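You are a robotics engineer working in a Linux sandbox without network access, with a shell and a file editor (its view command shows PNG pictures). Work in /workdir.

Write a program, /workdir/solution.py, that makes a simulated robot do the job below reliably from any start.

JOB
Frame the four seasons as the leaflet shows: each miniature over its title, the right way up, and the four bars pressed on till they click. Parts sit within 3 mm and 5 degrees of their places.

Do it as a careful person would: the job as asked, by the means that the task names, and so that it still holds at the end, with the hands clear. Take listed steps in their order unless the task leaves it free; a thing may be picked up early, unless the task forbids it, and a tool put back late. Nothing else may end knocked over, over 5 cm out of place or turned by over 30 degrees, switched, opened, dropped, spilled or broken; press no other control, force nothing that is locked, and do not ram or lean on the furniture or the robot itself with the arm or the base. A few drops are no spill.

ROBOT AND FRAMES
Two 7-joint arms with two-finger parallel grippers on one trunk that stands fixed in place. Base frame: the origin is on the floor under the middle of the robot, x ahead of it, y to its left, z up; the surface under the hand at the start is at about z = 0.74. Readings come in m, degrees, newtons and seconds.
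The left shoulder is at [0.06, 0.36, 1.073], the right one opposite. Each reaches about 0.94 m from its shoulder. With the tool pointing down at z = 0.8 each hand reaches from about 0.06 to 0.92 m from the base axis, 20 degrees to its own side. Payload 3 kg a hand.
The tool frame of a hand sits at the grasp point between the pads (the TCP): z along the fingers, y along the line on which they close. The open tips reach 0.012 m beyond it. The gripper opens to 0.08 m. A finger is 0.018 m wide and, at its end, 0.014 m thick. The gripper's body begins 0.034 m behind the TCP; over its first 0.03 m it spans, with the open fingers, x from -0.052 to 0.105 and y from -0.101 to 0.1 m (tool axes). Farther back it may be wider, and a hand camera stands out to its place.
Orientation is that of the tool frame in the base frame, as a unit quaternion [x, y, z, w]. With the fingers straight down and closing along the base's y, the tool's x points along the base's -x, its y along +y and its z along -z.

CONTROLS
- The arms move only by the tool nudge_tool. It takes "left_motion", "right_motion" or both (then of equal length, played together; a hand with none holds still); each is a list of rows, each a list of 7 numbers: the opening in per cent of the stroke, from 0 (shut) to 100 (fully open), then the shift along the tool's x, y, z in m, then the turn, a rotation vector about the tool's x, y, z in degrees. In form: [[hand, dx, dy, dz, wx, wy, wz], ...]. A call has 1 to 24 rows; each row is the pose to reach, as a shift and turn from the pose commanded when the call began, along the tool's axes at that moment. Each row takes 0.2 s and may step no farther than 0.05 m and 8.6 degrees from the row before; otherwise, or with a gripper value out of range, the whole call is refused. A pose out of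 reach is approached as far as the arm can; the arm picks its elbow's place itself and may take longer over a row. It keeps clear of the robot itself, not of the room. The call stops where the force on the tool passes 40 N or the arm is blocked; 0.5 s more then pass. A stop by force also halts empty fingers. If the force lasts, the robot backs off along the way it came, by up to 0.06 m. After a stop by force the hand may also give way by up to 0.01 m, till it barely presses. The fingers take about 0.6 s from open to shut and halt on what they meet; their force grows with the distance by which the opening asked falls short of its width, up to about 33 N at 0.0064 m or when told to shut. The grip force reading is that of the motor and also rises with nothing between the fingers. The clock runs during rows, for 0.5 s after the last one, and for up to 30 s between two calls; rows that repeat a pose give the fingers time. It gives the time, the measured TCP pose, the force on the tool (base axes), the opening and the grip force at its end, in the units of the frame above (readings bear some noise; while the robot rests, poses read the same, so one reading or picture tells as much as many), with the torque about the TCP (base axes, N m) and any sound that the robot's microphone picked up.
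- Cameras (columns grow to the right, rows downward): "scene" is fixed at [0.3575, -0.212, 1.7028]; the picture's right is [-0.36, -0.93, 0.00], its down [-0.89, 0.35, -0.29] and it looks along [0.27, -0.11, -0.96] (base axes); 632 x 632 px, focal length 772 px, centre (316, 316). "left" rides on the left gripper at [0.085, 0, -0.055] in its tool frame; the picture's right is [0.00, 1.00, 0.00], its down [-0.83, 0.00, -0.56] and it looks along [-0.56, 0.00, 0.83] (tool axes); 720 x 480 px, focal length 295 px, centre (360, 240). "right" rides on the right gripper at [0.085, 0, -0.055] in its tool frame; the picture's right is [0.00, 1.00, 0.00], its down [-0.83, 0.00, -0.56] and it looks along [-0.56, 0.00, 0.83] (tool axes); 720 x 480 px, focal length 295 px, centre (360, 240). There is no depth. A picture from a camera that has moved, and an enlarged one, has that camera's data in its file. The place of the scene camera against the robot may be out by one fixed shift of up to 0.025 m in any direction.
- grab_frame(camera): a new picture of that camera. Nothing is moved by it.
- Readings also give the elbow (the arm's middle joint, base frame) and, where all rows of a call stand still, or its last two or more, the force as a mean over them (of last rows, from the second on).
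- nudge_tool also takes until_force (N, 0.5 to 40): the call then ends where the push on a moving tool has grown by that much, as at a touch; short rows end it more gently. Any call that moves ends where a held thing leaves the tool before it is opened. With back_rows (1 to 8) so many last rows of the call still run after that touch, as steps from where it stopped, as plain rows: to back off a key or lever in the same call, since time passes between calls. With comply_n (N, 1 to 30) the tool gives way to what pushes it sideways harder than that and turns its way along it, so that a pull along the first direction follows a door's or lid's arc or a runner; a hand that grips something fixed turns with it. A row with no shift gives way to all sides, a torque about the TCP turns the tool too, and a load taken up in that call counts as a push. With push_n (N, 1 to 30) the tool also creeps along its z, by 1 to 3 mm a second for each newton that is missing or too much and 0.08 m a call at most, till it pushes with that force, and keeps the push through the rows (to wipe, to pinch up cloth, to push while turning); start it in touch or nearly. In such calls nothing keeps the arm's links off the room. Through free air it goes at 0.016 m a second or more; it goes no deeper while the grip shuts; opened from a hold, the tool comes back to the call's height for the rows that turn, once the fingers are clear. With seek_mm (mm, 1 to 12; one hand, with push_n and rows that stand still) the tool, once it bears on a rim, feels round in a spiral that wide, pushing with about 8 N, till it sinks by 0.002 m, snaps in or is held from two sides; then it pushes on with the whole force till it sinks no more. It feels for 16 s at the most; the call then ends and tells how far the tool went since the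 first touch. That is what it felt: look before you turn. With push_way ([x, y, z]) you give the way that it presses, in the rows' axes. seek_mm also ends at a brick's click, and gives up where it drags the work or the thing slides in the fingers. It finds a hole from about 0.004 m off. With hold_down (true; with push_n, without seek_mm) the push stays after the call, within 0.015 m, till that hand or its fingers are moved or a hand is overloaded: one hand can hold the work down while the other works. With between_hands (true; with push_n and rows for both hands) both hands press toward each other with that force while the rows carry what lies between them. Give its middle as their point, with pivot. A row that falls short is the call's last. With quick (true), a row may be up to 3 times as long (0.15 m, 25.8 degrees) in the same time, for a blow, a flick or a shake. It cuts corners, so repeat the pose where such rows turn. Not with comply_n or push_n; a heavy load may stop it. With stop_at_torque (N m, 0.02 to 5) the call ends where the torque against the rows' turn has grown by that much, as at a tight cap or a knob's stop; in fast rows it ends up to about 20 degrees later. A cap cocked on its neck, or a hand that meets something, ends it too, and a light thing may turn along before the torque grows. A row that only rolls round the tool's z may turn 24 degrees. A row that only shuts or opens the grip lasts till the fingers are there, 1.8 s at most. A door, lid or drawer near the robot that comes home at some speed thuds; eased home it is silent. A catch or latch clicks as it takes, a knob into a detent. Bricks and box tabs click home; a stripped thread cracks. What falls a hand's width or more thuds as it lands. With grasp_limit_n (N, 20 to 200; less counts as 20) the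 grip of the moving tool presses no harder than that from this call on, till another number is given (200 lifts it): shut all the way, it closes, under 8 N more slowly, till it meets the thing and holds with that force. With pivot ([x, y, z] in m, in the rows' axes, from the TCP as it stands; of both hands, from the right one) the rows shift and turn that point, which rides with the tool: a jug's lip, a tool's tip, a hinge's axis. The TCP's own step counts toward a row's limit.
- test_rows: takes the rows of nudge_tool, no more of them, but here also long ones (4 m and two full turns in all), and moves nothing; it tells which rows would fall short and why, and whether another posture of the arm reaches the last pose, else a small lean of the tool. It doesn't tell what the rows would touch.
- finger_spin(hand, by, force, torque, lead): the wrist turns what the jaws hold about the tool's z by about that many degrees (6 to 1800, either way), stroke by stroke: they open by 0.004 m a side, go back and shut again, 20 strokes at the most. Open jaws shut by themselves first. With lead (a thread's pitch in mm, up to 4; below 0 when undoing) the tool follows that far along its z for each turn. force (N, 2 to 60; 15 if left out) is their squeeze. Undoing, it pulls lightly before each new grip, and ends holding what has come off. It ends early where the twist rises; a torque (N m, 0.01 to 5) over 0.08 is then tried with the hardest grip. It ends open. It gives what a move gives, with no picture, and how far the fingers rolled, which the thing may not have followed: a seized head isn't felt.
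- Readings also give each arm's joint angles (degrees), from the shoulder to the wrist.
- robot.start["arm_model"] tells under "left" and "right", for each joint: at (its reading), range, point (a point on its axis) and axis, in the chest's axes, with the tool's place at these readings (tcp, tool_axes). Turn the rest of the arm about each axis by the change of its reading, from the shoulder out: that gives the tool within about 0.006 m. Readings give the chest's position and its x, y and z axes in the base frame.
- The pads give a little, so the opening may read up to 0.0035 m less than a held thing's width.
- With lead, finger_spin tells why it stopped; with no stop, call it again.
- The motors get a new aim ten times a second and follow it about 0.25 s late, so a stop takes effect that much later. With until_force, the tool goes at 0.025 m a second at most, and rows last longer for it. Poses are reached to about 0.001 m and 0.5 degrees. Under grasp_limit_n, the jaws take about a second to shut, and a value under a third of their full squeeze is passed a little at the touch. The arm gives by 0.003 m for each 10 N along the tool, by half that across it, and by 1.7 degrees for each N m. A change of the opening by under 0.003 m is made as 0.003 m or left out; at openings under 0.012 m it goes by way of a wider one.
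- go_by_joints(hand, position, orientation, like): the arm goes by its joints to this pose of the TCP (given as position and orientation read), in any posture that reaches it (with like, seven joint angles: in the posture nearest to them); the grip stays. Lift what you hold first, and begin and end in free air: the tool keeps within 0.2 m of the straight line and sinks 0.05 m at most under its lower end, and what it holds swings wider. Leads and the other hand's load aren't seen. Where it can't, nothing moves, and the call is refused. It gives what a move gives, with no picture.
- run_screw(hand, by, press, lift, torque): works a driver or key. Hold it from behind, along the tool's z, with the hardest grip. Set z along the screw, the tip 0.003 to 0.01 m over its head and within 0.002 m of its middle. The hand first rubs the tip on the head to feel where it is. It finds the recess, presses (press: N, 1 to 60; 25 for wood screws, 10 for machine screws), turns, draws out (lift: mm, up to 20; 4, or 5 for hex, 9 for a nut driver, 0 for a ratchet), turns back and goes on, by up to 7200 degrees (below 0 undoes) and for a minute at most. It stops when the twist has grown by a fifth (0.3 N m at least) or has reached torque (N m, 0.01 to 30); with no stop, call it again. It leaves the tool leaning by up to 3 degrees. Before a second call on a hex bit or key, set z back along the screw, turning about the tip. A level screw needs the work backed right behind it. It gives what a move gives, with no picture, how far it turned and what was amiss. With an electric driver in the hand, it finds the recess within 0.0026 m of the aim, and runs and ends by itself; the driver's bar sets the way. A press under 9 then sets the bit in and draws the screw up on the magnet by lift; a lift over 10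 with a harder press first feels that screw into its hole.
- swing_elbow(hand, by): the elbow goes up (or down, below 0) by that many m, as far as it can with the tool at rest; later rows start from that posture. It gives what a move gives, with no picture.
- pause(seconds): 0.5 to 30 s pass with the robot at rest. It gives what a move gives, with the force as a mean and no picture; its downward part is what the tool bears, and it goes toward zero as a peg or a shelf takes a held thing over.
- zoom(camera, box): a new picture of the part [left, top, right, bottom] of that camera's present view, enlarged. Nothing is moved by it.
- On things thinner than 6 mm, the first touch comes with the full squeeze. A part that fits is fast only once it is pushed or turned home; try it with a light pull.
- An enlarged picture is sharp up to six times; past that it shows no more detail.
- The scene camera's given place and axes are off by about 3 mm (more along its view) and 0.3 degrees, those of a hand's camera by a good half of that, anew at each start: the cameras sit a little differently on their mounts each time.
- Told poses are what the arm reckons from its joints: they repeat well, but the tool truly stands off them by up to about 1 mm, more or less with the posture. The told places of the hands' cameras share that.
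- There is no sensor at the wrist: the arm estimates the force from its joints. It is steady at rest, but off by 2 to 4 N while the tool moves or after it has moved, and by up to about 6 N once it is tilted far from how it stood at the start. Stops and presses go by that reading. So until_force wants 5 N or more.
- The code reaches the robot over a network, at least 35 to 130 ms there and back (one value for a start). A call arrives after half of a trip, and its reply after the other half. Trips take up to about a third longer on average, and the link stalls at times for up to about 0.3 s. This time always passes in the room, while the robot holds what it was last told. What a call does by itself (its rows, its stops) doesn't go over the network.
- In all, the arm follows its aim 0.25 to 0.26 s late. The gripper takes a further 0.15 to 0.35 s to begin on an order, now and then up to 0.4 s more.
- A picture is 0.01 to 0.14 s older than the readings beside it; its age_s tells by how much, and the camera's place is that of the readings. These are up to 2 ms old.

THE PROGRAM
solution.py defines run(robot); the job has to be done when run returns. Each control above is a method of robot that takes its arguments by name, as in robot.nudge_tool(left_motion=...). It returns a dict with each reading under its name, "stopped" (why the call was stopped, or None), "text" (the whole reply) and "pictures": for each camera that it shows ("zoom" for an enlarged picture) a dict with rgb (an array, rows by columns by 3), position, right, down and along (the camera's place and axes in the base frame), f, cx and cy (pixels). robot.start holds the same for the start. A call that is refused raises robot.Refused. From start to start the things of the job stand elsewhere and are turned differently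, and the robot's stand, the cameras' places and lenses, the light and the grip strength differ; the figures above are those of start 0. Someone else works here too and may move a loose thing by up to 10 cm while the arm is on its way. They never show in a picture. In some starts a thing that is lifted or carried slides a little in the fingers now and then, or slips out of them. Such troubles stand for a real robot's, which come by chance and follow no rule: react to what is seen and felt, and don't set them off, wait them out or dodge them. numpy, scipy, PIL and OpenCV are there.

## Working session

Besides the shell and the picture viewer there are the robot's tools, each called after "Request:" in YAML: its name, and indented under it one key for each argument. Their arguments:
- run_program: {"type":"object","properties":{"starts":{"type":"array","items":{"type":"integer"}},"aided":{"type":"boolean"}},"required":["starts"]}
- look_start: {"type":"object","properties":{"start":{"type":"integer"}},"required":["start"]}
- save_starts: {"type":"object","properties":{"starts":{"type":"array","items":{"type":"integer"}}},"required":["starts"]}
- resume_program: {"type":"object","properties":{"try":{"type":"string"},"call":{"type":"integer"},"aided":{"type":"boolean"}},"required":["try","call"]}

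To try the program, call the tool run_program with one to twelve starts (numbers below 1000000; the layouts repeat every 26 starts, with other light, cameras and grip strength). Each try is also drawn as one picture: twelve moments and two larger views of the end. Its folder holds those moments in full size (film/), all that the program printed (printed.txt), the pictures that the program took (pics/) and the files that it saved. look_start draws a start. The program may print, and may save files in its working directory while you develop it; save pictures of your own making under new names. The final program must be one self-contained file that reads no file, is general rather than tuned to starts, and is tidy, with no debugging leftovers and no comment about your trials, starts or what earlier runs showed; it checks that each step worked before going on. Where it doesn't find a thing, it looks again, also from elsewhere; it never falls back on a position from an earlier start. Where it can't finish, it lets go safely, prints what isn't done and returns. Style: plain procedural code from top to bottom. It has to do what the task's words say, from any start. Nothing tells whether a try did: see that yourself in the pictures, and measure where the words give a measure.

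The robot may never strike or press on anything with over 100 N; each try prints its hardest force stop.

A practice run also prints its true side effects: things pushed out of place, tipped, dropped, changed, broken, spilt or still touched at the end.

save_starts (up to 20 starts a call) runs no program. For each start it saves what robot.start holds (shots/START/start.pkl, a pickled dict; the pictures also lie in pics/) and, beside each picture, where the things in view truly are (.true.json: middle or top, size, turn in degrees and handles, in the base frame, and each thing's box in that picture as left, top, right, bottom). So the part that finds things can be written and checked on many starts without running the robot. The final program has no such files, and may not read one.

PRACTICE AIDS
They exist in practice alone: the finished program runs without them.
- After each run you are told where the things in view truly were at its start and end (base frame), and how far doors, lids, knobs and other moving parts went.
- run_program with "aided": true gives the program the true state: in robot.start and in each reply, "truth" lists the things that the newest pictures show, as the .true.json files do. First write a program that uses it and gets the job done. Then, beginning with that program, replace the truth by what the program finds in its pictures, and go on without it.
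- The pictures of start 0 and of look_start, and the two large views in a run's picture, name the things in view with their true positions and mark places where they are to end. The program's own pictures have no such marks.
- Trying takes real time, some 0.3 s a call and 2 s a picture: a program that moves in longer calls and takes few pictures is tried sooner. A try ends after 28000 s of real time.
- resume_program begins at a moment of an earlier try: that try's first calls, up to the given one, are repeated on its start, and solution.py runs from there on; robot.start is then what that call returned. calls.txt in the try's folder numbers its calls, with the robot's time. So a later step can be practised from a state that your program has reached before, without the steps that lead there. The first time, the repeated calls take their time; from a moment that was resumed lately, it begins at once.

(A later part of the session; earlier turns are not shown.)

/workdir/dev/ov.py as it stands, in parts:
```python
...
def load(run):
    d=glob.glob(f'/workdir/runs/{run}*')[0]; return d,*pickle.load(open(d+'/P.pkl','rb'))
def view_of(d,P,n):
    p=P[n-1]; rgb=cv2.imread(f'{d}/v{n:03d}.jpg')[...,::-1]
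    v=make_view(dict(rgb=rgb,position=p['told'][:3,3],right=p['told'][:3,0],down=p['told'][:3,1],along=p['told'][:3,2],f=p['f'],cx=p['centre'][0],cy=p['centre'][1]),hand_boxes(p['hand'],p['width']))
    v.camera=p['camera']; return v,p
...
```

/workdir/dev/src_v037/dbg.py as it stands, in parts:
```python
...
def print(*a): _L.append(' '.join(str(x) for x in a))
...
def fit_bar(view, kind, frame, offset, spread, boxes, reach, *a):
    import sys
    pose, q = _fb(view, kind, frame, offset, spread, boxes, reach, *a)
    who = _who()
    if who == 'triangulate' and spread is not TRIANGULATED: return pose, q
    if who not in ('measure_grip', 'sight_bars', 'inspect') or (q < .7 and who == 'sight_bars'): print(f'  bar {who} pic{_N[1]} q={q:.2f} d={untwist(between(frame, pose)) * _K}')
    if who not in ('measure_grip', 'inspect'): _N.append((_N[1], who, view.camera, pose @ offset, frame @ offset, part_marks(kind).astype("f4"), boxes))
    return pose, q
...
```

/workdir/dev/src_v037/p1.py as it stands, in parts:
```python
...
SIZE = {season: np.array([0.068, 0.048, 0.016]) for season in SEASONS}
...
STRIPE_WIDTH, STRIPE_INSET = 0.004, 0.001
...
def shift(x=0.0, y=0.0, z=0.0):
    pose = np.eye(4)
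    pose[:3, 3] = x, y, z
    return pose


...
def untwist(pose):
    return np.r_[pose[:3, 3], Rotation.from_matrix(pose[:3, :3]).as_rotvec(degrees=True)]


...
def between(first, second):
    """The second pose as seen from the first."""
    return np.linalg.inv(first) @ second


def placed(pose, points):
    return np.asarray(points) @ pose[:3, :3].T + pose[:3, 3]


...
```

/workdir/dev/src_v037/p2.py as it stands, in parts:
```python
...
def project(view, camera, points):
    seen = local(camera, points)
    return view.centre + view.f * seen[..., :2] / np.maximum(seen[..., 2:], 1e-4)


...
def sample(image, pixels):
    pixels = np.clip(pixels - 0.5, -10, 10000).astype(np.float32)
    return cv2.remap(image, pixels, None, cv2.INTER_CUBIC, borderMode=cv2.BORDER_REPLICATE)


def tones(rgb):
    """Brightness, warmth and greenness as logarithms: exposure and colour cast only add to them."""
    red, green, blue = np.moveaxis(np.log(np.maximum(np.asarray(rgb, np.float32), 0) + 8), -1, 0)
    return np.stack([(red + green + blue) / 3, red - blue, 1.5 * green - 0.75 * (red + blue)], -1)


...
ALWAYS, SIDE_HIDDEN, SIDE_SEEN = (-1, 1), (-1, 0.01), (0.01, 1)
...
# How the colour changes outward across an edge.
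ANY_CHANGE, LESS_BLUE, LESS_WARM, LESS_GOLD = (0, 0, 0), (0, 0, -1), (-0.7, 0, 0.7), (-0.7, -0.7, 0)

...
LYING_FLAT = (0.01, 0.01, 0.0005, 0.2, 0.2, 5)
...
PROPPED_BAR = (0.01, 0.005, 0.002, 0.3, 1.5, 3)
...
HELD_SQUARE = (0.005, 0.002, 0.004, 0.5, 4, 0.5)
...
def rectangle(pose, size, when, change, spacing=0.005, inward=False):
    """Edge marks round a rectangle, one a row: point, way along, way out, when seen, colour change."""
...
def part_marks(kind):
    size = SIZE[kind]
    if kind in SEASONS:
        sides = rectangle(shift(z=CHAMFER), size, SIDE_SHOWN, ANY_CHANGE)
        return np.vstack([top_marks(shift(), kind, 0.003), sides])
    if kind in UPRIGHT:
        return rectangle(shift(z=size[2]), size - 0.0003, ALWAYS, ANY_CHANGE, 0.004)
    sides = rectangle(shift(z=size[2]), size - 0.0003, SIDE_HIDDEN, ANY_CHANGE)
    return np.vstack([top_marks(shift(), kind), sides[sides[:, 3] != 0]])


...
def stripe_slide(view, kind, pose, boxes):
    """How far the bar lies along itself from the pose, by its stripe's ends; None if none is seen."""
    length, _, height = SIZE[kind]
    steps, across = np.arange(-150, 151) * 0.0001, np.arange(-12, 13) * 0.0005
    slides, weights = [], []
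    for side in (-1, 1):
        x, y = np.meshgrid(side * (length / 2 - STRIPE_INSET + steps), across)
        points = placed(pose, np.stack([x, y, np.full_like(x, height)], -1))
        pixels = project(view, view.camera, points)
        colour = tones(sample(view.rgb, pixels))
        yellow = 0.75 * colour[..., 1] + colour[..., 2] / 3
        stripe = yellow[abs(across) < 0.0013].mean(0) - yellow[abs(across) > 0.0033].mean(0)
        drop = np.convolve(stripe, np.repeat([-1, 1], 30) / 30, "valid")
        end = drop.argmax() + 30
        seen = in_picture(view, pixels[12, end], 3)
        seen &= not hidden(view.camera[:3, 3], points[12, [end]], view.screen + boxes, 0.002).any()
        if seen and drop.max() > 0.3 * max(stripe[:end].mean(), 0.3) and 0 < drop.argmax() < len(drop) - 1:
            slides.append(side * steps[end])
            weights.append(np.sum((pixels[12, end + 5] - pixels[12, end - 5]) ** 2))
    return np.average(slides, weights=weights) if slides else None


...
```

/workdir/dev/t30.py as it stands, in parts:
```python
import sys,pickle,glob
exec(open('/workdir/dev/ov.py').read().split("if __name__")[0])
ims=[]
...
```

View /workdir/dev/a.png

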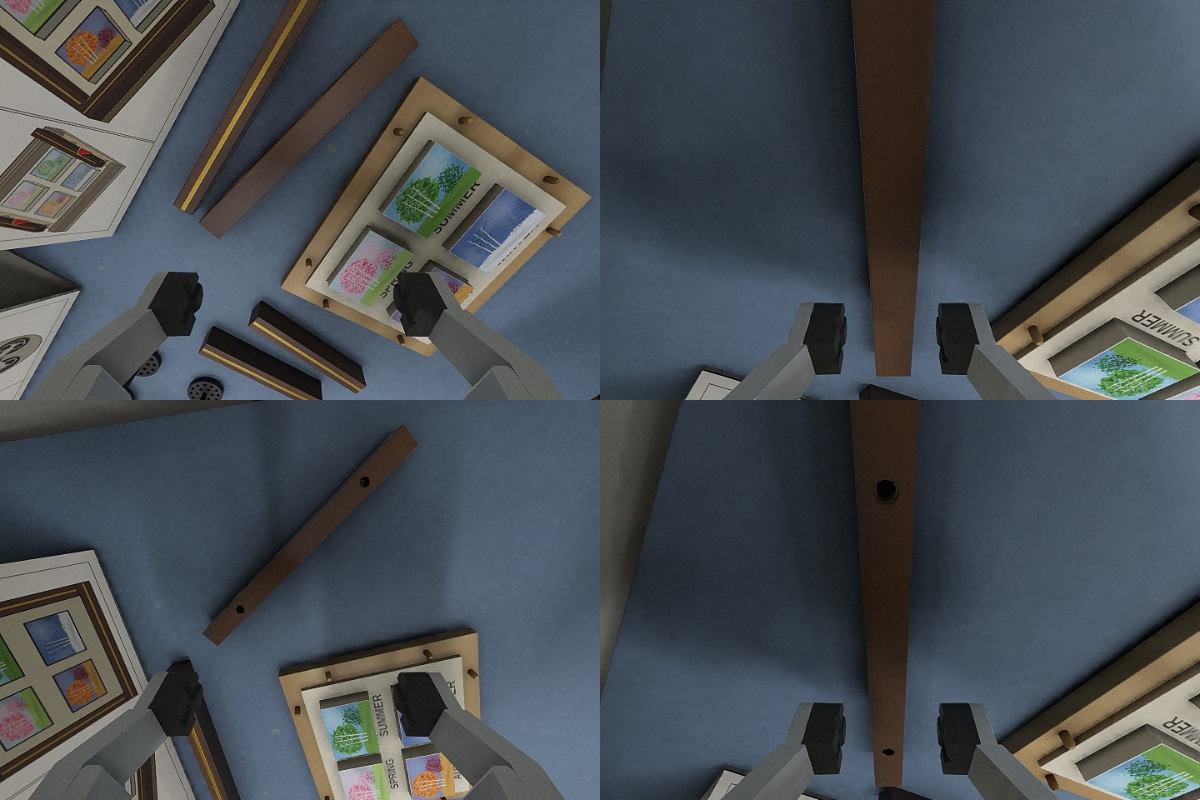

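```bash
cd /workdir; grep -E "^inspect|^next_move|Looking|^pick|bar measure_loose|^survey" runs/038_start33/log.txt | sed 's/board (.*clutter//' | grep -A24 -m1 "seat [67] short" | cut -c1-170; echo; grep -E "^inspect|^next_move|Looking|^pick|bar measure_loose|ERR|LOW|grip long" runs/038_start39/log.txt | grep -A48 -m1 "seat [45] long" | cut -c1-150
```

```text
next_move [0.0s] seat 7 short bar [180.   0.   0.] place None
  bar measure_loose pic74 q=0.90 d=[ 0.6  -0.14  0.47 -0.03 -0.07 -0.03]
pick [0.4s] short bar w=0.017 stance [  0.78  -0.08   0.78 172.35   0.14  -0.03] grip [-9.02 -0.2   1.15  0.06 -0.13  0.06]
survey [3.2s]  3732 sho(0.754,-0.005,0.7400,-12)
next_move [0.0s] seat 6 short bar [180.   0.   0.] place None
  bar measure_loose pic83 q=0.87 d=[-15.58  -0.18   0.26  -0.02  -0.01  -0.07]
pick TROUBLE the short bar is no longer where it was
Looking again: the short bar is no longer where it was.
inspect [2.2s] short bar found True sure True propped False (0.755,-0.005,0.7400,-12) tilt 0.0 pic85
survey [5.8s]  3744 sho(0.755,-0.005,0.7400,-12)
next_move [0.0s] seat 6 short bar [180.   0.   0.] place None
  bar measure_loose pic86 q=0.87 d=[-16.83  -0.17   0.3   -0.01  -0.03  -0.03]
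pick TROUBLE the short bar is no longer where it was
Looking again: the short bar is no longer where it was.
inspect [2.1s] short bar found True sure True propped False (0.754,-0.005,0.7400,-12) tilt 0.0 pic88
survey [5.3s]  2422 sho(0.754,-0.005,0.7400,-12)
next_move [0.0s] seat 6 short bar [180.   0.   0.] place None
  bar measure_loose pic89 q=0.88 d=[-15.78  -0.14   0.15  -0.01  -0.    -0.02]
pick TROUBLE the short bar is no longer where it was
Looking again: the short bar is no longer where it was.
inspect [1.8s] short bar found True sure True propped False (0.754,-0.005,0.7400,-12) tilt 0.0 pic91
survey [5.2s]  2451 sho(0.754,-0.005,0.7400,-12)
next_move [0.0s] seat 6 short bar [180.   0.   0.] place None
  bar measure_loose pic92 q=0.87 d=[-15.87  -0.29   0.19  -0.02   0.01  -0.04]
pick TROUBLE the short bar is no longer where it was

next_move [1.3s] seat 5 long bar [  0.   0. -15.] place (0.824,-0.374,0.7402,92)
  bar measure_loose pic55 q=0.92 d=[ 4.75 -1.21 -1.74  0.16  0.09 -0.03]
  grip long bar pic56 edge q=0.83 w=0.0175 d=[ 0.07 -0.08 -3.32 -0.3  -0.65  0.41]
pick [0.8s] long bar w=0.0175 stance [  0.84  -0.07   0.78  92.04   0.17 -14.9 ] grip [ 0.07 -0.08 -3.32 -0.3  -0.65  0.41]
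  grip long bar pic57 edge q=0.97 w=0.0175 d=[ 0.   -0.05  0.05  0.04  0.41 -0.21]
next_move [0.5s] seat 5 long bar [180.   0.   0.] place None
  bar measure_loose pic59 q=0.79 d=[-0.2   0.06 -0.15 -0.   -0.11 -0.02]
  grip long bar pic60 edge q=0.92 w=0.0172 d=[-0.39 -0.11  0.62 -0.17  0.48  0.18]
pick [0.4s] long bar w=0.0172 stance [  0.82  -0.35   0.78 -88.15   0.17   0.23] grip [-0.39 -0.11  0.62 -0.17  0.48  0.18]
  grip long bar pic62 edge q=0.76 w=0.0172 d=[ 0.08  0.   -0.22 -0.06 -0.66 -0.01]
  ERR [ 0.62  0.55 32.61 -0.13  0.73 -0.46]
  grip long bar pic64 edge q=0.69 w=0.0172 d=[-0.12 -0.01  1.63 -0.06 -2.83 -0.09]
  ERR [-1.76 -0.21 15.61  0.04  2.99  0.1 ]
  grip long bar pic66 edge q=0.66 w=0.0172 d=[ 0.    0.    0.21 -0.01  0.08 -0.01]
  ERR [-0.23  0.06 14.91 -0.06 -0.17  0.01]
  grip long bar pic67 edge q=0.70 w=0.0172 d=[ 0.65  0.01 -0.35  0.12 -2.68 -0.11]
  LOW [-1.01  0.32  0.41  0.04  2.95  0.14] 6.2
  grip long bar pic69 edge q=0.77 w=0.0172 d=[-0.09 -0.   -0.65  0.24  1.67 -0.08]
  ERR [-0.21 -0.84 14.71  0.27 -1.99  0.13]
  grip long bar pic71 edge q=0.72 w=0.0172 d=[ 0.09  0.05  1.02 -0.05 -1.87  0.13]
  ERR [-0.78  0.27 15.04  0.08  1.91 -0.08]
  grip long bar pic73 edge q=0.77 w=0.0172 d=[-0.16 -0.05 -1.07  0.23  1.96 -0.11]
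  ERR [ 1.14  0.31 14.77  0.11 -2.21  0.04]
  grip long bar pic75 edge q=0.71 w=0.0172 d=[ 0.09  0.08  1.   -0.06 -1.94  0.13]
  ERR [-1.38 -0.19 14.79 -0.24  2.12 -0.14]
  grip long bar pic77 edge q=0.76 w=0.0172 d=[-0.13 -0.05 -1.14  0.19  2.02 -0.1 ]
  ERR [ 0.76  0.1  15.6   0.57 -1.95  0.03]
Looking again: the long bar would not line up with its seat.
  grip long bar pic78 edge q=0.77 w=0.0172 d=[ 0.07  0.07  1.1  -0.03 -2.13  0.11]
inspect [2.4s] long bar found True sure True propped False (0.499,-0.194,0.7402,-95) tilt 0.0 pic80
inspect [2.4s] long bar found True sure True propped False (0.876,-0.210,0.7402,90) tilt 0.0 pic81
next_move [0.0s] seat 5 long bar [180.   0.   0.] place None
  bar measure_loose pic82 q=0.88 d=[ 0.02  0.03  0.39 -0.   -0.03  0.04]
  grip long bar pic83 edge q=0.75 w=0.0172 d=[-0.69 -0.06  0.25 -0.03  0.47 -0.08]
pick [0.6s] long bar w=0.0172 stance [ 0.5  -0.23  0.78 85.51 -0.02 -0.16] grip [-0.69 -0.06  0.25 -0.03  0.47 -0.08]
  grip long bar pic85 edge q=0.80 w=0.0172 d=[ 0.06 -0.01  0.36 -0.02 -0.29 -0.  ]
  ERR [ 0.78  0.4  32.2   0.17  0.36 -0.06]
  grip long bar pic87 edge q=0.63 w=0.0172 d=[-0.17 -0.03  1.59 -0.03 -2.68 -0.07]
  ERR [-2.18 -0.31 14.61  0.03  2.4  -0.17]
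  grip long bar pic89 edge q=0.70 w=0.0172 d=[ 0.06 -0.02  0.14 -0.09 -0.13 -0.01]
  ERR [ 0.74  0.34 15.1  -0.3   0.22 -0.19]
  grip long bar pic90 edge q=0.76 w=0.0172 d=[ 0.54  0.02 -0.2   0.01 -2.54  0.08]
  LOW [-1.68 -0.13  0.44  0.12  2.92  0.13] 6.2
  grip long bar pic92 edge q=0.78 w=0.0172 d=[ 0.06 -0.02 -0.81  0.22  1.28 -0.06]
  ERR [ 0.59 -0.09 11.42  0.29 -1.32 -0.03]
  grip long bar pic94 edge q=0.73 w=0.0172 d=[ 0.04  0.04  0.98 -0.05 -1.82  0.14]
  ERR [-1.49  0.3  15.21 -0.01  1.76 -0.24]
  grip long bar pic96 edge q=0.73 w=0.0172 d=[ 0.09 -0.05  0.27 -0.11  0.06 -0.01]
  ERR [ 0.66 -0.06 14.43 -0.08 -0.37 -0.11]
```

```bash
cd /workdir; cat dev/ov.py; python - <<'E'
import cv2, numpy as np
L=[('038_start33',83),('038_start33',75),('038_start28',72),('038_start39',73)]
ims=[cv2.imread(f'runs/{f}/v{n:03d}.jpg') for f,n in L]
print([i.shape for i in ims])
def fit(i):
    s=min(640/i.shape[1],480/i.shape[0]); i=cv2.resize(i,None,fx=s,fy=s); o=np.zeros((480,640,3),'u1'); o[:i.shape[0],:i.shape[1]]=i; return o
ims=[fit(i) for i in ims]
cv2.imwrite('dev/a.png',np.vstack([np.hstack(ims[:2]),np.hstack(ims[2:])]))
E
```

```text
import sys,pickle,glob
exec(''.join(open(f'/workdir/dev/src/p{k}.py').read() for k in (1,2,3,4)))
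np.set_printoptions(precision=2,suppress=True,linewidth=160)
def load(run):
    d=glob.glob(f'/workdir/runs/{run}*')[0]; return d,*pickle.load(open(d+'/P.pkl','rb'))
def view_of(d,P,n):
    p=P[n-1]; rgb=cv2.imread(f'{d}/v{n:03d}.jpg')[...,::-1]
    v=make_view(dict(rgb=rgb,position=p['told'][:3,3],right=p['told'][:3,0],down=p['told'][:3,1],along=p['told'][:3,2],f=p['f'],cx=p['centre'][0],cy=p['centre'][1]),hand_boxes(p['hand'],p['width']))
    v.camera=p['camera']; return v,p
def draw(im,v,marks,pose,boxes,k=1):
    e=find_edges(v,marks,pose,boxes,.0007)
    if not len(e[0]): return
    m=misses(v,v.camera,pose,e); pixel=np.linalg.norm(v.camera[:3,3]-pose[:3,3])/v.f
    for q,mm,st in zip(project(v,v.camera,placed(pose,e[0][:,:3])),m,e[3]):
        c=(0,255,0) if abs(mm)<max(.0004/pixel,.8) and st>2 else (0,255,255) if abs(mm)<max(.0004/pixel,.8) else (0,0,255)
        cv2.circle(im,(int((q[0]-.5)*16),int((q[1]-.5)*16)),20,c,-1,cv2.LINE_AA,4)
if __name__=='__main__':
    d,P,F=load(sys.argv[1]); ims=[]
    for n in map(int,sys.argv[2:]):
        v,p=view_of(d,P,n); im=v.rgb[...,::-1].astype('u1').copy()
        for k,who,cam,pose,guess,*rest in F:
            if k==n and rest: draw(im,v,rest[0],pose,rest[1])
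        cv2.putText(im,str(n),(5,25),0,.8,(255,255,255),2); ims.append(im)
    if len(ims)%2: ims.append(ims[0]*0)
    cv2.imwrite('/workdir/dev/a.png',np.vstack([np.hstack(ims[k:k+2]) for k in range(0,len(ims),2)]))
[(480, 720, 3), (480, 720, 3), (480, 720, 3), (480, 720, 3)]
```

View /workdir/dev/a.png

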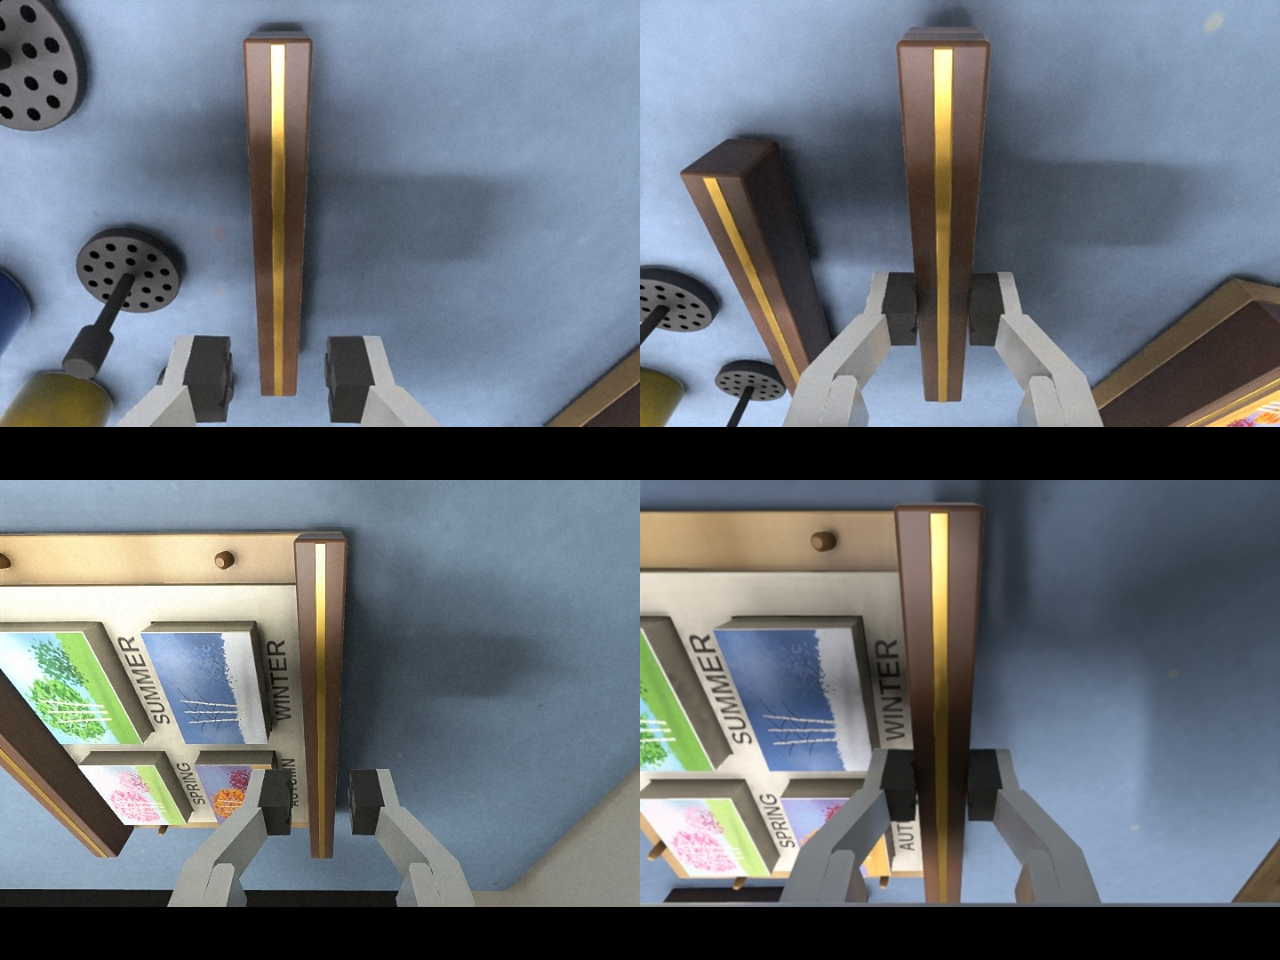

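```bash
cd /workdir/dev; cat > bt.py <<'E'
import sys
exec(open('/workdir/dev/ov.py').read().split("if __name__")[0])
import os
def cases():
    for d in sorted(glob.glob('/workdir/runs/03[178]_*')):
        P,F=pickle.load(open(d+'/P.pkl','rb'))
        for n,who,cam,pose,guess,marks,boxes in F:
            L=np.ptp(marks[:,0])
            if who in('grip','finish','measure_loose') and L>0.1 and abs(marks[0,2]-0.024)<1e-4 and abs(abs(marks[0,1])-.002)<1e-4:
                yield d,P,n,who,('long bar' if L>.19 else 'short bar'),pose,guess,boxes
def evaluate(tag):
    out=[]; ref=None
    for d,P,n,who,kind,pose,guess,boxes in cases():
        v,p=view_of(d,P,n)
        if who=='measure_loose':
            f,q=fit_bar(v,kind,guess,np.eye(4),LYING_FLAT,boxes,.008); e=untwist(between(guess,f)); ref=None
        elif who=='finish':
            f,q=fit_bar(v,kind,guess,np.eye(4),PROPPED_BAR,[],.004); e=untwist(between(guess,f))
        else:
            g=between(p['hand'],guess)
            if ref is None: ref=g; key=(d,n)
            f,q=fit_bar(v,kind,p['hand'],g,HELD_SQUARE,[],.002,True); e=untwist(between(ref,between(p['hand'],f)@g))
        out.append((os.path.basename(d),n,who,kind,q,e*(1e3,1e3,1e3,1,1,1),key if who=='grip' else None))
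    pickle.dump(out,open(f'/tmp/bt_{tag}.pkl','wb')); report(tag,out)
def report(tag,out):
    for who in('measure_loose','finish'):
        E=np.array([o[5] for o in out if o[2]==who]); Q=np.array([o[4] for o in out if o[2]==who])
        print(tag,who,len(E),'q',np.quantile(Q,[0,.05,.5]).round(2),'|x|',np.quantile(abs(E[:,0]),[.5,.9,1]),'z',np.quantile(E[:,2],[0,.05,.5,.95,1]),'|pitch|',np.quantile(abs(E[:,4]),[.5,.9,1]))
    G={}
    for o in out:
        if o[2]=='grip': G.setdefault(o[6],[]).append(o[5])
    D=np.vstack([np.array(g)-np.median(g,axis=0) for g in G.values() if len(g)>2]); Q=[o[4] for o in out if o[2]=='grip']
    print(tag,'grip',len(D),'q',np.quantile(Q,[0,.05,.5]).round(2),*[f'{nm} {np.quantile(abs(D[:,k]),[.5,.9,.98])}' for nm,k in(('x',0),('y',1),('z',2),('pitch',4),('yaw',5))])
src=''.join(open(f'/workdir/dev/src/p{k}.py').read() for k in (1,2,3,4))
def variant(tag,*pairs):
    s=src
    for a,b in pairs:
        assert s.count(a)==1,a; s=s.replace(a,b)
    exec(s,globals()); evaluate(tag)
E
cat > t1.py <<'E'
exec(open('/workdir/dev/bt.py').read())
Y=('''        colour = tones(sample(view.rgb, pixels))
        yellow = 0.75 * colour[..., 1] + colour[..., 2] / 3
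''','''        yellow = np.log(sample(view.rgb, pixels)[..., :2].mean(-1).clip(0) + 8)
''')
S='sides = rectangle(shift(z=size[2]), size - 0.0003, SIDE_HIDDEN, ANY_CHANGE)'
V={'old':[], 'light':[Y], 'blue':[Y,(S,S.replace('ANY_CHANGE','(0, 0, 1)'))], 'blue2':[Y,(S,S.replace('ANY_CHANGE','(-0.4, 0, 1.2)'))]}
for t in sys.argv[1:]: variant(t,*V[t])
E
(OMP_NUM_THREADS=1 python t1.py old blue > /tmp/o1 &  OMP_NUM_THREADS=1 python t1.py light blue2 > /tmp/o2; wait); cat /tmp/o1 /tmp/o2
```

```text
old measure_loose 121 q [0.   0.71 0.9 ] |x| [ 0.84  4.66 16.6 ] z [-1.82 -1.48  0.41  0.87  1.36] |pitch| [0.13 0.22 0.37]
old finish 84 q [0.84 0.86 0.91] |x| [ 0.43  1.04 12.08] z [-3.69 -1.91  0.75  1.79  1.99] |pitch| [0.7  1.68 4.06]
old grip 307 q [0.   0.   0.94] x [0.1  0.45 0.89] y [0.04 0.13 0.23] z [0.12 0.56 1.34] pitch [0.16 0.66 2.24] yaw [0.02 0.1  0.17]
blue measure_loose 121 q [0.   0.75 0.91] |x| [1.16 3.76 8.19] z [-1.89 -1.72 -1.07 -0.1   0.67] |pitch| [0.09 0.25 0.41]
blue finish 84 q [0.76 0.81 0.91] |x| [0.57 1.07 1.36] z [-1.44 -1.27 -0.29  1.13  1.73] |pitch| [0.57 0.96 1.79]
blue grip 307 q [0.   0.   0.94] x [0.08 0.41 1.9 ] y [0.03 0.15 0.27] z [0.12 0.59 1.46] pitch [0.1  0.48 2.37] yaw [0.02 0.08 0.14]
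light measure_loose 121 q [0.   0.71 0.9 ] |x| [0.96 3.59 7.85] z [-1.81 -1.49  0.4   0.87  1.43] |pitch| [0.13 0.22 0.37]
light finish 84 q [0.85 0.86 0.92] |x| [0.39 1.31 2.11] z [-3.69 -1.9   0.75  1.83  2.01] |pitch| [0.72 1.7  4.08]
light grip 307 q [0.   0.   0.94] x [0.11 0.67 1.89] y [0.04 0.13 0.23] z [0.13 0.55 1.45] pitch [0.15 0.68 2.24] yaw [0.02 0.09 0.18]
blue2 measure_loose 121 q [0.   0.73 0.94] |x| [ 1.09  3.83 15.83] z [-1.97 -1.72 -1.05 -0.13  0.65] |pitch| [0.09 0.24 0.39]
blue2 finish 84 q [0.78 0.82 0.93] |x| [0.52 1.06 1.36] z [-1.55 -1.25 -0.18  1.13  1.65] |pitch| [0.49 0.89 1.7 ]
blue2 grip 307 q [0.   0.   0.94] x [0.08 0.47 1.95] y [0.04 0.15 0.27] z [0.13 0.6  1.45] pitch [0.11 0.49 2.26] yaw [0.02 0.08 0.13]
```

```bash
cd /workdir; ls runs/038_start39/pics | head -8; ls runs/038_start39/pics | wc -l; ls runs/038_start39/v*.jpg | wc -l; df -h /workdir | tail -1; python - <<'E'
import pickle, numpy as np
np.set_printoptions(precision=2,suppress=True,linewidth=160)
for tag in('old','blue2'):
    out=pickle.load(open(f'/tmp/bt_{tag}.pkl','rb')); G={}
    for o in out:
        if o[2]=='grip': G.setdefault(o[6],[]).append(o)
    print(tag)
    for k,g in G.items():
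        E=np.array([o[5] for o in g]); D=abs(E-np.median(E,axis=0))
        if D[:,4].max()>1.5 or D[:,0].max()>1.2 or min(o[4] for o in g)<.7: print(' ',g[0][0],g[0][1],g[0][3][:5],'q',' '.join(f'{o[4]:.1f}' for o in g[:9]),'| p',' '.join(f'{e:.1f}' for e in E[:9,4]),'| x',' '.join(f'{e:.1f}' for e in E[:9,0]))
E
```

```text
000_left.json
000_left.png
000_right.json
000_right.png
000_scene.json
000_scene.png
005_zoom.json
005_zoom.png
310
152
/dev/vda        252G  8.3G   73G  11% /
old
  031_start17 86 long  q 0.0 0.0 | p 1.5 0.3 | x -0.6 -0.1
  031_start18 59 long  q 0.0 0.0 | p -0.1 -0.4 | x 0.0 -0.1
  031_start21 54 long  q 1.0 1.0 1.0 1.0 | p -0.3 -1.9 -1.8 -1.9 | x 0.7 0.9 0.9 1.0
  031_start21 63 long  q 0.0 0.0 | p -0.1 -0.3 | x 0.1 0.2
  031_start22 59 long  q 0.0 0.0 | p 1.2 1.0 | x -0.5 -0.4
  031_start23 60 long  q 0.0 0.0 | p -0.2 0.1 | x 0.1 -0.1
  031_start23 74 long  q 0.9 1.0 | p 3.4 0.1 | x -2.4 -0.3
  031_start24 86 long  q 0.0 0.0 | p 0.1 0.1 | x -0.1 -0.0
  031_start25 65 long  q 0.0 0.0 | p -0.9 -0.2 | x 0.3 0.0
  037_start26 49 long  q 0.0 0.0 | p 0.1 -0.3 | x -0.1 0.1
  037_start26 62 long  q 0.0 0.0 | p -2.8 -0.1 | x 1.3 0.2
  037_start27 61 long  q 0.0 0.0 | p 0.1 -0.3 | x -0.0 0.1
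  038_start28 62 long  q 0.0 0.0 | p -1.9 0.2 | x 1.0 -0.6
  038_start29 60 long  q 0.0 0.0 | p 0.1 -0.2 | x -0.0 0.1
  038_start29 73 long  q 0.0 0.0 | p -0.3 0.3 | x 0.2 -0.1
  038_start30 72 long  q 0.0 0.0 | p -0.3 0.1 | x 0.0 0.0
  038_start31 67 long  q 0.0 0.0 | p 0.8 0.6 | x -0.4 -0.4
  038_start32 59 long  q 0.0 0.0 | p 0.1 0.1 | x -0.1 0.5
  038_start33 75 short q 0.9 1.0 1.0 1.0 | p 0.2 -0.0 -0.0 0.7 | x -9.2 -0.3 -0.4 -0.6
  038_start33 96 short q 0.0 0.0 0.0 | p 0.1 0.1 0.2 | x -11.2 -10.9 -11.0
  038_start34 62 long  q 0.0 0.0 | p 0.2 0.3 | x -0.1 -0.5
  038_start36 55 long  q 0.0 0.0 | p 2.5 -0.1 | x -1.2 0.1
  038_start37 59 long  q 0.0 0.0 | p 0.9 0.4 | x -0.4 -0.3
  038_start38 59 long  q 0.0 0.0 | p -0.6 -0.2 | x 0.3 0.0
  038_start39 56 long  q 0.0 0.0 | p -2.6 -0.3 | x 1.1 0.1
  038_start39 60 long  q 1.0 0.8 0.9 0.9 0.9 0.9 0.8 0.9 0.8 | p -0.6 0.3 3.0 2.8 4.1 4.0 3.8 3.9 3.9 | x -0.1 -0.5 -1.9 -1.7 -1.9 -1.8 -1.8 -1.8 -1.8
  038_start39 83 long  q 0.9 0.9 0.8 0.9 0.9 0.9 0.9 0.9 0.9 | p 2.9 -0.2 0.4 2.5 3.4 3.9 5.7 5.6 6.9 | x -2.2 -0.5 -0.8 -2.0 -1.9 -2.1 -2.8 -2.8 -3.0
  038_start39 101 long  q 0.0 0.0 | p -0.7 -0.4 | x 0.3 0.3
  038_start39 131 long  q 0.9 0.9 0.9 0.9 | p 2.9 1.2 0.2 0.2 | x -0.5 -0.3 0.1 0.2
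blue2
  031_start17 86 long  q 0.0 0.0 | p 0.1 0.1 | x -0.0 -0.0
  031_start18 59 long  q 0.0 0.0 | p -0.5 -0.3 | x 0.2 -0.1
  031_start21 54 long  q 1.0 0.9 0.9 1.0 | p 0.1 -2.2 -2.0 -2.0 | x 0.2 0.7 0.5 0.5
  031_start21 63 long  q 0.0 0.0 | p 0.0 -0.4 | x -0.0 0.3
  031_start22 59 long  q 0.0 0.0 | p 2.4 1.9 | x -1.2 -0.9
  031_start23 60 long  q 0.0 0.0 | p 0.7 0.2 | x -0.3 -0.1
  031_start24 76 long  q 0.9 0.9 0.9 1.0 | p 0.4 -0.1 -0.0 0.4 | x -0.5 4.6 4.0 0.2
  031_start24 86 long  q 0.0 0.0 | p 0.1 -0.0 | x -0.0 0.0
  031_start25 65 long  q 0.0 0.0 | p -0.4 -0.1 | x 0.1 -0.0
  037_start26 49 long  q 0.0 0.0 | p -0.3 -0.2 | x 0.2 0.1
  037_start26 62 long  q 0.0 0.0 | p -0.2 -0.0 | x 0.1 0.3
  037_start26 66 long  q 1.0 0.9 0.9 1.0 | p -0.0 0.6 0.5 0.6 | x -0.6 1.4 -0.4 -0.5
  037_start27 61 long  q 0.0 0.0 | p -0.4 -0.1 | x 0.2 0.1
  038_start28 62 long  q 0.0 0.0 | p 0.3 0.3 | x -0.1 -0.6
  038_start29 60 long  q 0.0 0.0 | p -0.2 0.2 | x 0.1 -0.1
  038_start29 73 long  q 0.0 0.0 | p 0.4 0.2 | x -0.2 -0.1
  038_start30 72 long  q 0.0 0.0 | p 0.1 0.3 | x -0.0 -0.0
  038_start31 67 long  q 0.0 0.0 | p -0.2 0.3 | x 0.1 -0.2
  038_start31 71 long  q 0.9 0.9 0.9 1.0 | p -0.4 -1.3 -0.0 0.2 | x -0.9 4.4 -0.5 -0.7
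  038_start32 50 long  q 1.0 1.0 1.0 1.0 | p 0.6 0.3 0.3 0.7 | x 0.0 4.4 0.4 0.2
  038_start32 59 long  q 0.0 0.0 | p 0.3 -0.0 | x -0.1 0.6
  038_start33 96 short q 1.0 0.0 1.0 | p 0.1 0.0 0.2 | x -0.7 -10.9 -0.4
  038_start34 62 long  q 0.0 0.0 | p 0.6 0.5 | x -0.3 -0.6
  038_start36 55 long  q 0.0 0.0 | p 0.0 -0.2 | x 0.0 0.1
  038_start36 59 long  q 1.0 0.9 0.9 1.0 | p -0.3 -0.4 -0.2 0.1 | x 0.3 2.2 0.2 -0.0
  038_start37 59 long  q 0.0 0.0 | p -0.1 0.6 | x 0.0 -0.4
  038_start37 63 long  q 0.9 0.9 1.0 1.0 | p -0.5 0.2 0.4 0.3 | x -0.0 0.1 1.9 -0.0
  038_start38 59 long  q 0.0 0.0 | p -0.3 -0.1 | x 0.1 -0.1
  038_start38 72 short q 0.9 1.0 0.9 | p 0.2 -0.1 0.3 | x 0.5 -5.3 -0.0
  038_start39 56 long  q 0.0 0.0 | p -0.1 -0.1 | x 0.0 -0.0
  038_start39 60 long  q 1.0 0.9 0.9 0.9 0.9 0.9 0.9 0.8 0.9 | p -0.6 0.0 0.2 0.1 2.8 2.5 2.6 2.5 2.6 | x -0.2 -0.8 -0.9 -0.8 -1.8 -1.7 -1.8 -1.7 -1.7
  038_start39 83 long  q 0.9 0.9 0.9 0.9 0.9 0.9 0.9 0.8 0.9 | p 0.3 -0.3 -0.1 -0.1 2.2 2.5 2.5 2.4 5.3 | x -1.3 -1.0 -1.1 -1.1 -1.9 -2.0 -2.0 -1.9 -2.9
  038_start39 101 long  q 0.0 0.0 | p -0.2 -0.5 | x 0.1 0.3
```

```bash
cd /workdir/dev; python - <<'E'
s=open('ov.py').read()
s=s.replace("rgb=cv2.imread(f'{d}/v{n:03d}.jpg')[...,::-1]","L=sorted(f for f in glob.glob(d+'/pics/*.png') if '/000_' not in f); rgb=cv2.imread(L[n-1] if len(L)==len(P) else f'{d}/v{n:03d}.jpg')[...,::-1]")
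open('ov.py','w').write(s)
E
cat > t2.py <<'E'
exec(open('/workdir/dev/ov.py').read().split("if __name__")[0])
C=[('031_start24',77),('038_start31',72),('038_start32',51),('038_start38',73),('038_start33',97),('038_start33',83),('038_start28',72),('038_start37',65)]
rows=[]
for run,n in C:
    d,P,F=load(run); v,p=view_of(d,P,n)
    print(len([f for f in glob.glob(d+'/pics/*.png') if '/000_' not in f])==len(P),end=' ')
    _,who,cam,pose,guess,marks,boxes=[f for f in F if f[0]==n and np.ptp(f[5][:,0])>.1 and f[1]!='fit_board'][-1]
    kind='long bar' if np.ptp(marks[:,0])>.19 else 'short bar'; pose=guess
    length,_,height=SIZE[kind]; steps,across=np.arange(-150,151)*.0001,np.arange(-12,13)*.0005
    tiles=[]
    for side in(-1,1):
        x,y=np.meshgrid(side*(length/2-STRIPE_INSET+steps),across)
        px=project(v,v.camera,placed(pose,np.stack([x,y,np.full_like(x,height)],-1)))
        rgb=sample(v.rgb,px); c=tones(rgb)
        im=np.vstack([cv2.resize(rgb[...,::-1].clip(0,255).astype('u1'),(301,75)),np.full((130,301,3),255,'u1')])
        for m,col in((0.75*c[...,1]+c[...,2]/3,(0,160,200)),(np.log(rgb[...,:2].mean(-1).clip(0)+8),(0,0,0))):
            s=m[abs(across)<.0013].mean(0)-m[abs(across)>.0033].mean(0)
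            cv2.polylines(im,[np.c_[np.arange(301),175-70*s].astype('i4')],False,col)
        cv2.line(im,(0,175),(300,175),(200,200,200)); tiles.append(im)
    rows.append(np.hstack(tiles))
cv2.imwrite('a.png',np.vstack([np.hstack(rows[k:k+2]) for k in range(0,8,2)]))
E
python t2.py
```

```text
True Traceback (most recent call last):
  File "/workdir/dev/t2.py", line 7, in <module>
    _,who,cam,pose,guess,marks,boxes=[f for f in F if f[0]==n and np.ptp(f[5][:,0])>.1 and f[1]!='fit_board'][-1]
                                     ~~~~~~~~~~~~~~~~~~~~~~~~~~~~~~~~~~~~~~~~~~~~~~~~~~~~~~~~~~~~~~~~~~~~~~~~^^^^
IndexError: list index out of range
```

View /workdir/dev/a.png

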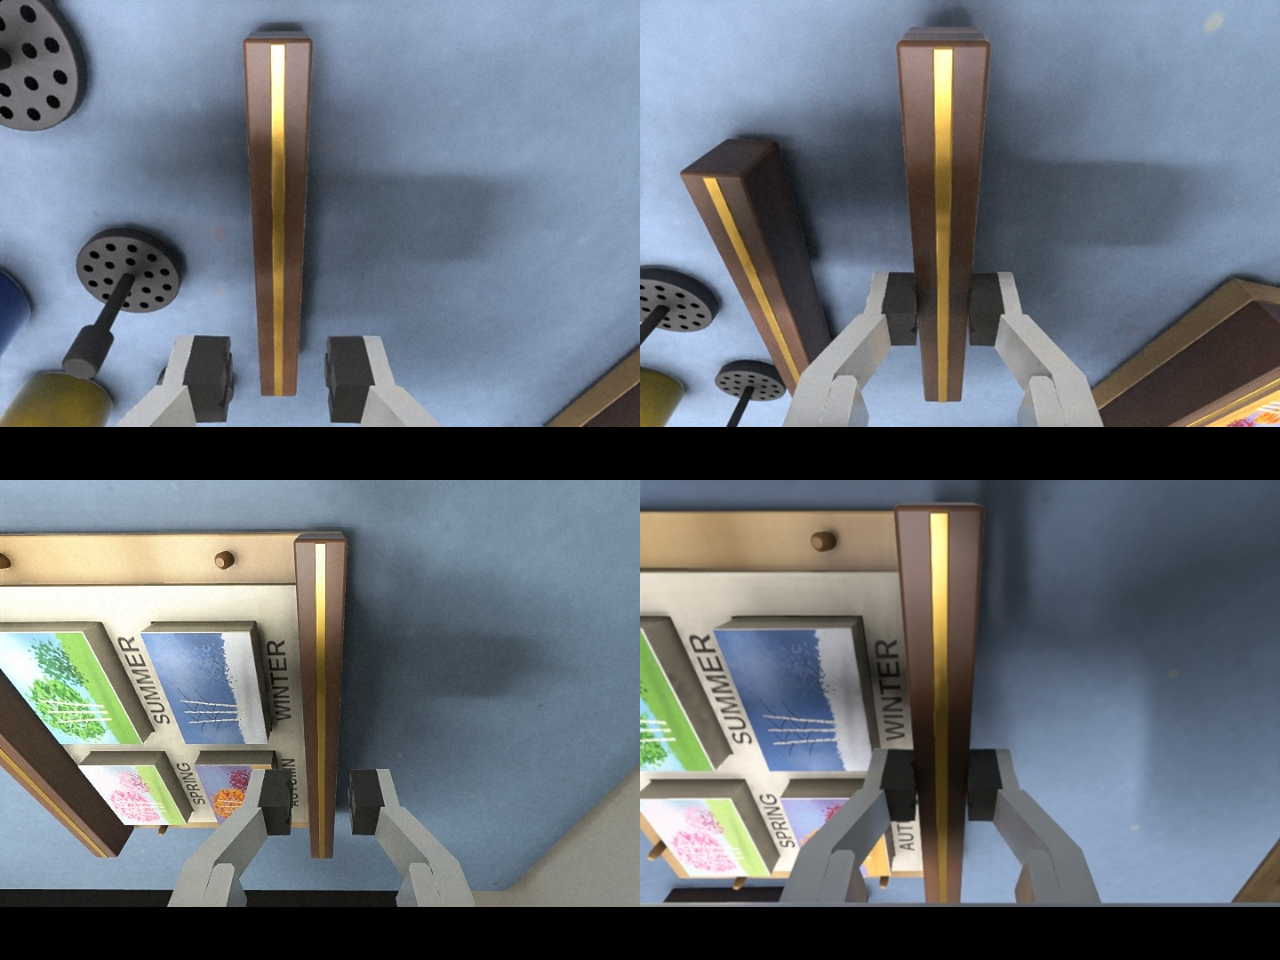

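```bash
cd /workdir/dev; sed -i "s/^C=.*/C=[('031_start24',78),('038_start31',73),('038_start32',52),('038_start38',74),('038_start33',98),('038_start33',83),('038_start28',72),('038_start37',67)]/" t2.py; python t2.py && echo ok
```

```text
True True True True True True True True ok
```

View /workdir/dev/a.png

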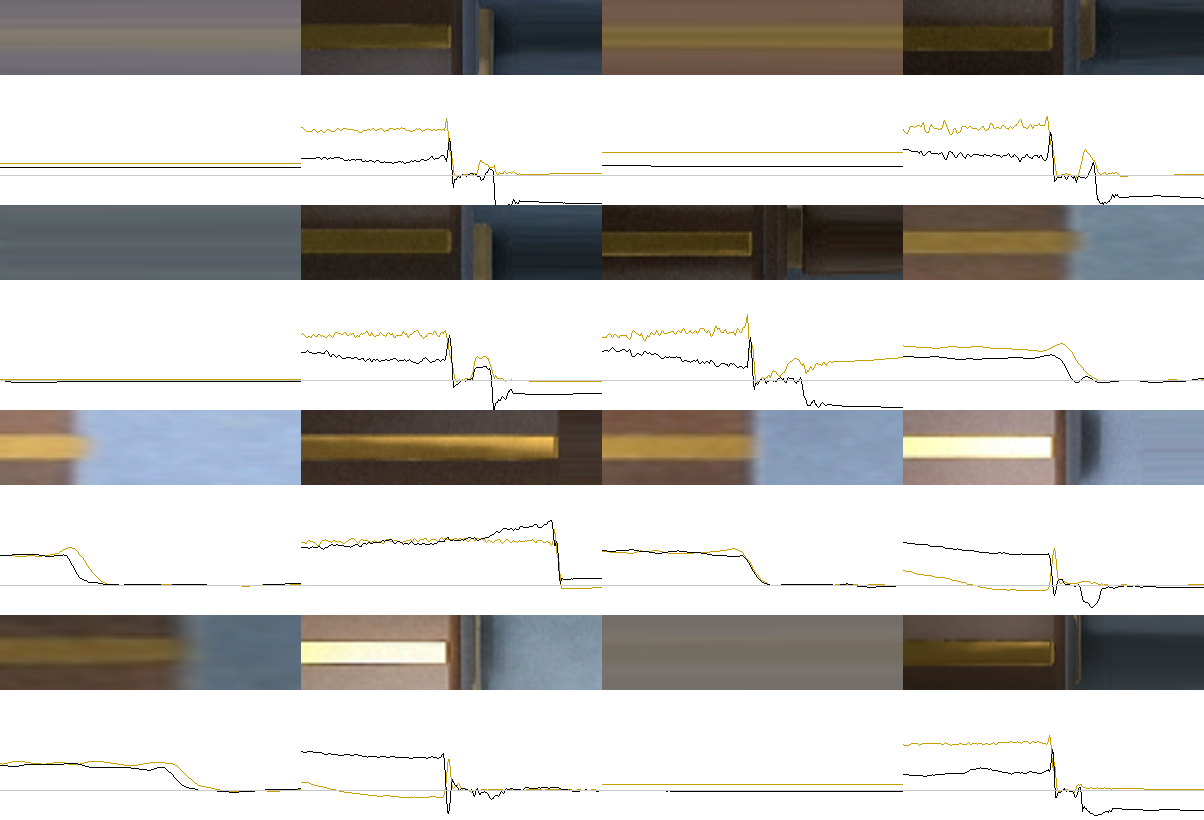

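```bash
cd /workdir/dev; cat > t1.py <<'E'
exec(open('/workdir/dev/bt.py').read())
Y=('''        colour = tones(sample(view.rgb, pixels))
        yellow = 0.75 * colour[..., 1] + colour[..., 2] / 3
        stripe = yellow[abs(across) < 0.0013].mean(0) - yellow[abs(across) > 0.0033].mean(0)
''','''        colour = tones(sample(view.rgb, pixels))
        light, warmth, greenness = (colour[abs(across) < 0.0013].mean(0) - colour[abs(across) > 0.0033].mean(0)).T
        stripe = np.maximum(0.75 * warmth + greenness / 3, light).clip(0)
''')
S='sides = rectangle(shift(z=size[2]), size - 0.0003, SIDE_HIDDEN, ANY_CHANGE)'
V={'old':[], 'b3':[Y,(S,S.replace('ANY_CHANGE','(-0.4, 0, 1.2)'))], 'b6':[Y,(S,S.replace('ANY_CHANGE','(-0.4, 0, 1.2)').replace('0.0003','0.0006'))],
 'c6':[Y,(S,S.replace('ANY_CHANGE','(0, 0, 1)').replace('0.0003','0.0006'))]}
for t in sys.argv[1:]: variant(t,*V[t])
E
(OMP_NUM_THREADS=1 python t1.py old c6 > /tmp/o1 &  OMP_NUM_THREADS=1 python t1.py b3 b6 > /tmp/o2; wait); cat /tmp/o1 /tmp/o2
```

```text
old measure_loose 121 q [0.   0.76 0.91] |x| [ 0.87  4.75 16.83] z [-1.85 -1.52  0.39  0.84  1.26] |pitch| [0.14 0.23 0.35]
old finish 84 q [0.82 0.86 0.92] |x| [ 0.45  0.92 12.95] z [-3.69 -1.73  0.72  1.72  1.92] |pitch| [0.64 1.7  3.84]
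old grip 307 q [0.   0.   0.94] x [0.1  0.43 1.15] y [0.04 0.13 0.23] z [0.12 0.52 1.38] pitch [0.15 0.63 2.56] yaw [0.02 0.09 0.17]
c6 measure_loose 121 q [0.   0.77 0.93] |x| [0.94 3.66 8.41] z [-1.52 -1.23  0.06  0.84  0.97] |pitch| [0.06 0.18 0.33]
c6 finish 84 q [0.73 0.81 0.91] |x| [0.27 0.71 1.32] z [0.22 0.33 1.31 2.7  3.21] |pitch| [0.44 0.82 1.51]
c6 grip 307 q [0.   0.   0.93] x [0.06 0.24 0.88] y [0.04 0.15 0.27] z [0.11 0.56 1.44] pitch [0.11 0.45 2.34] yaw [0.02 0.08 0.14]
b3 measure_loose 121 q [0.   0.87 0.94] |x| [ 1.13  4.86 10.58] z [-2.   -1.64 -0.96 -0.19  0.42] |pitch| [0.08 0.21 0.35]
b3 finish 84 q [0.83 0.86 0.94] |x| [0.28 0.69 1.44] z [-1.33 -1.13 -0.14  1.02  1.47] |pitch| [0.34 0.74 1.3 ]
b3 grip 307 q [0.   0.   0.94] x [0.06 0.23 0.85] y [0.03 0.15 0.26] z [0.1  0.56 1.42] pitch [0.09 0.44 2.27] yaw [0.01 0.08 0.13]
b6 measure_loose 121 q [0.   0.84 0.94] |x| [ 0.91  3.82 10.7 ] z [-1.54 -1.26  0.22  0.89  1.06] |pitch| [0.06 0.15 0.28]
b6 finish 84 q [0.77 0.84 0.93] |x| [0.32 0.71 1.29] z [0.22 0.48 1.4  2.67 3.07] |pitch| [0.31 0.66 1.27]
b6 grip 307 q [0.   0.   0.94] x [0.05 0.24 0.87] y [0.03 0.15 0.25] z [0.1  0.58 1.43] pitch [0.11 0.46 2.25] yaw [0.02 0.08 0.13]
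```

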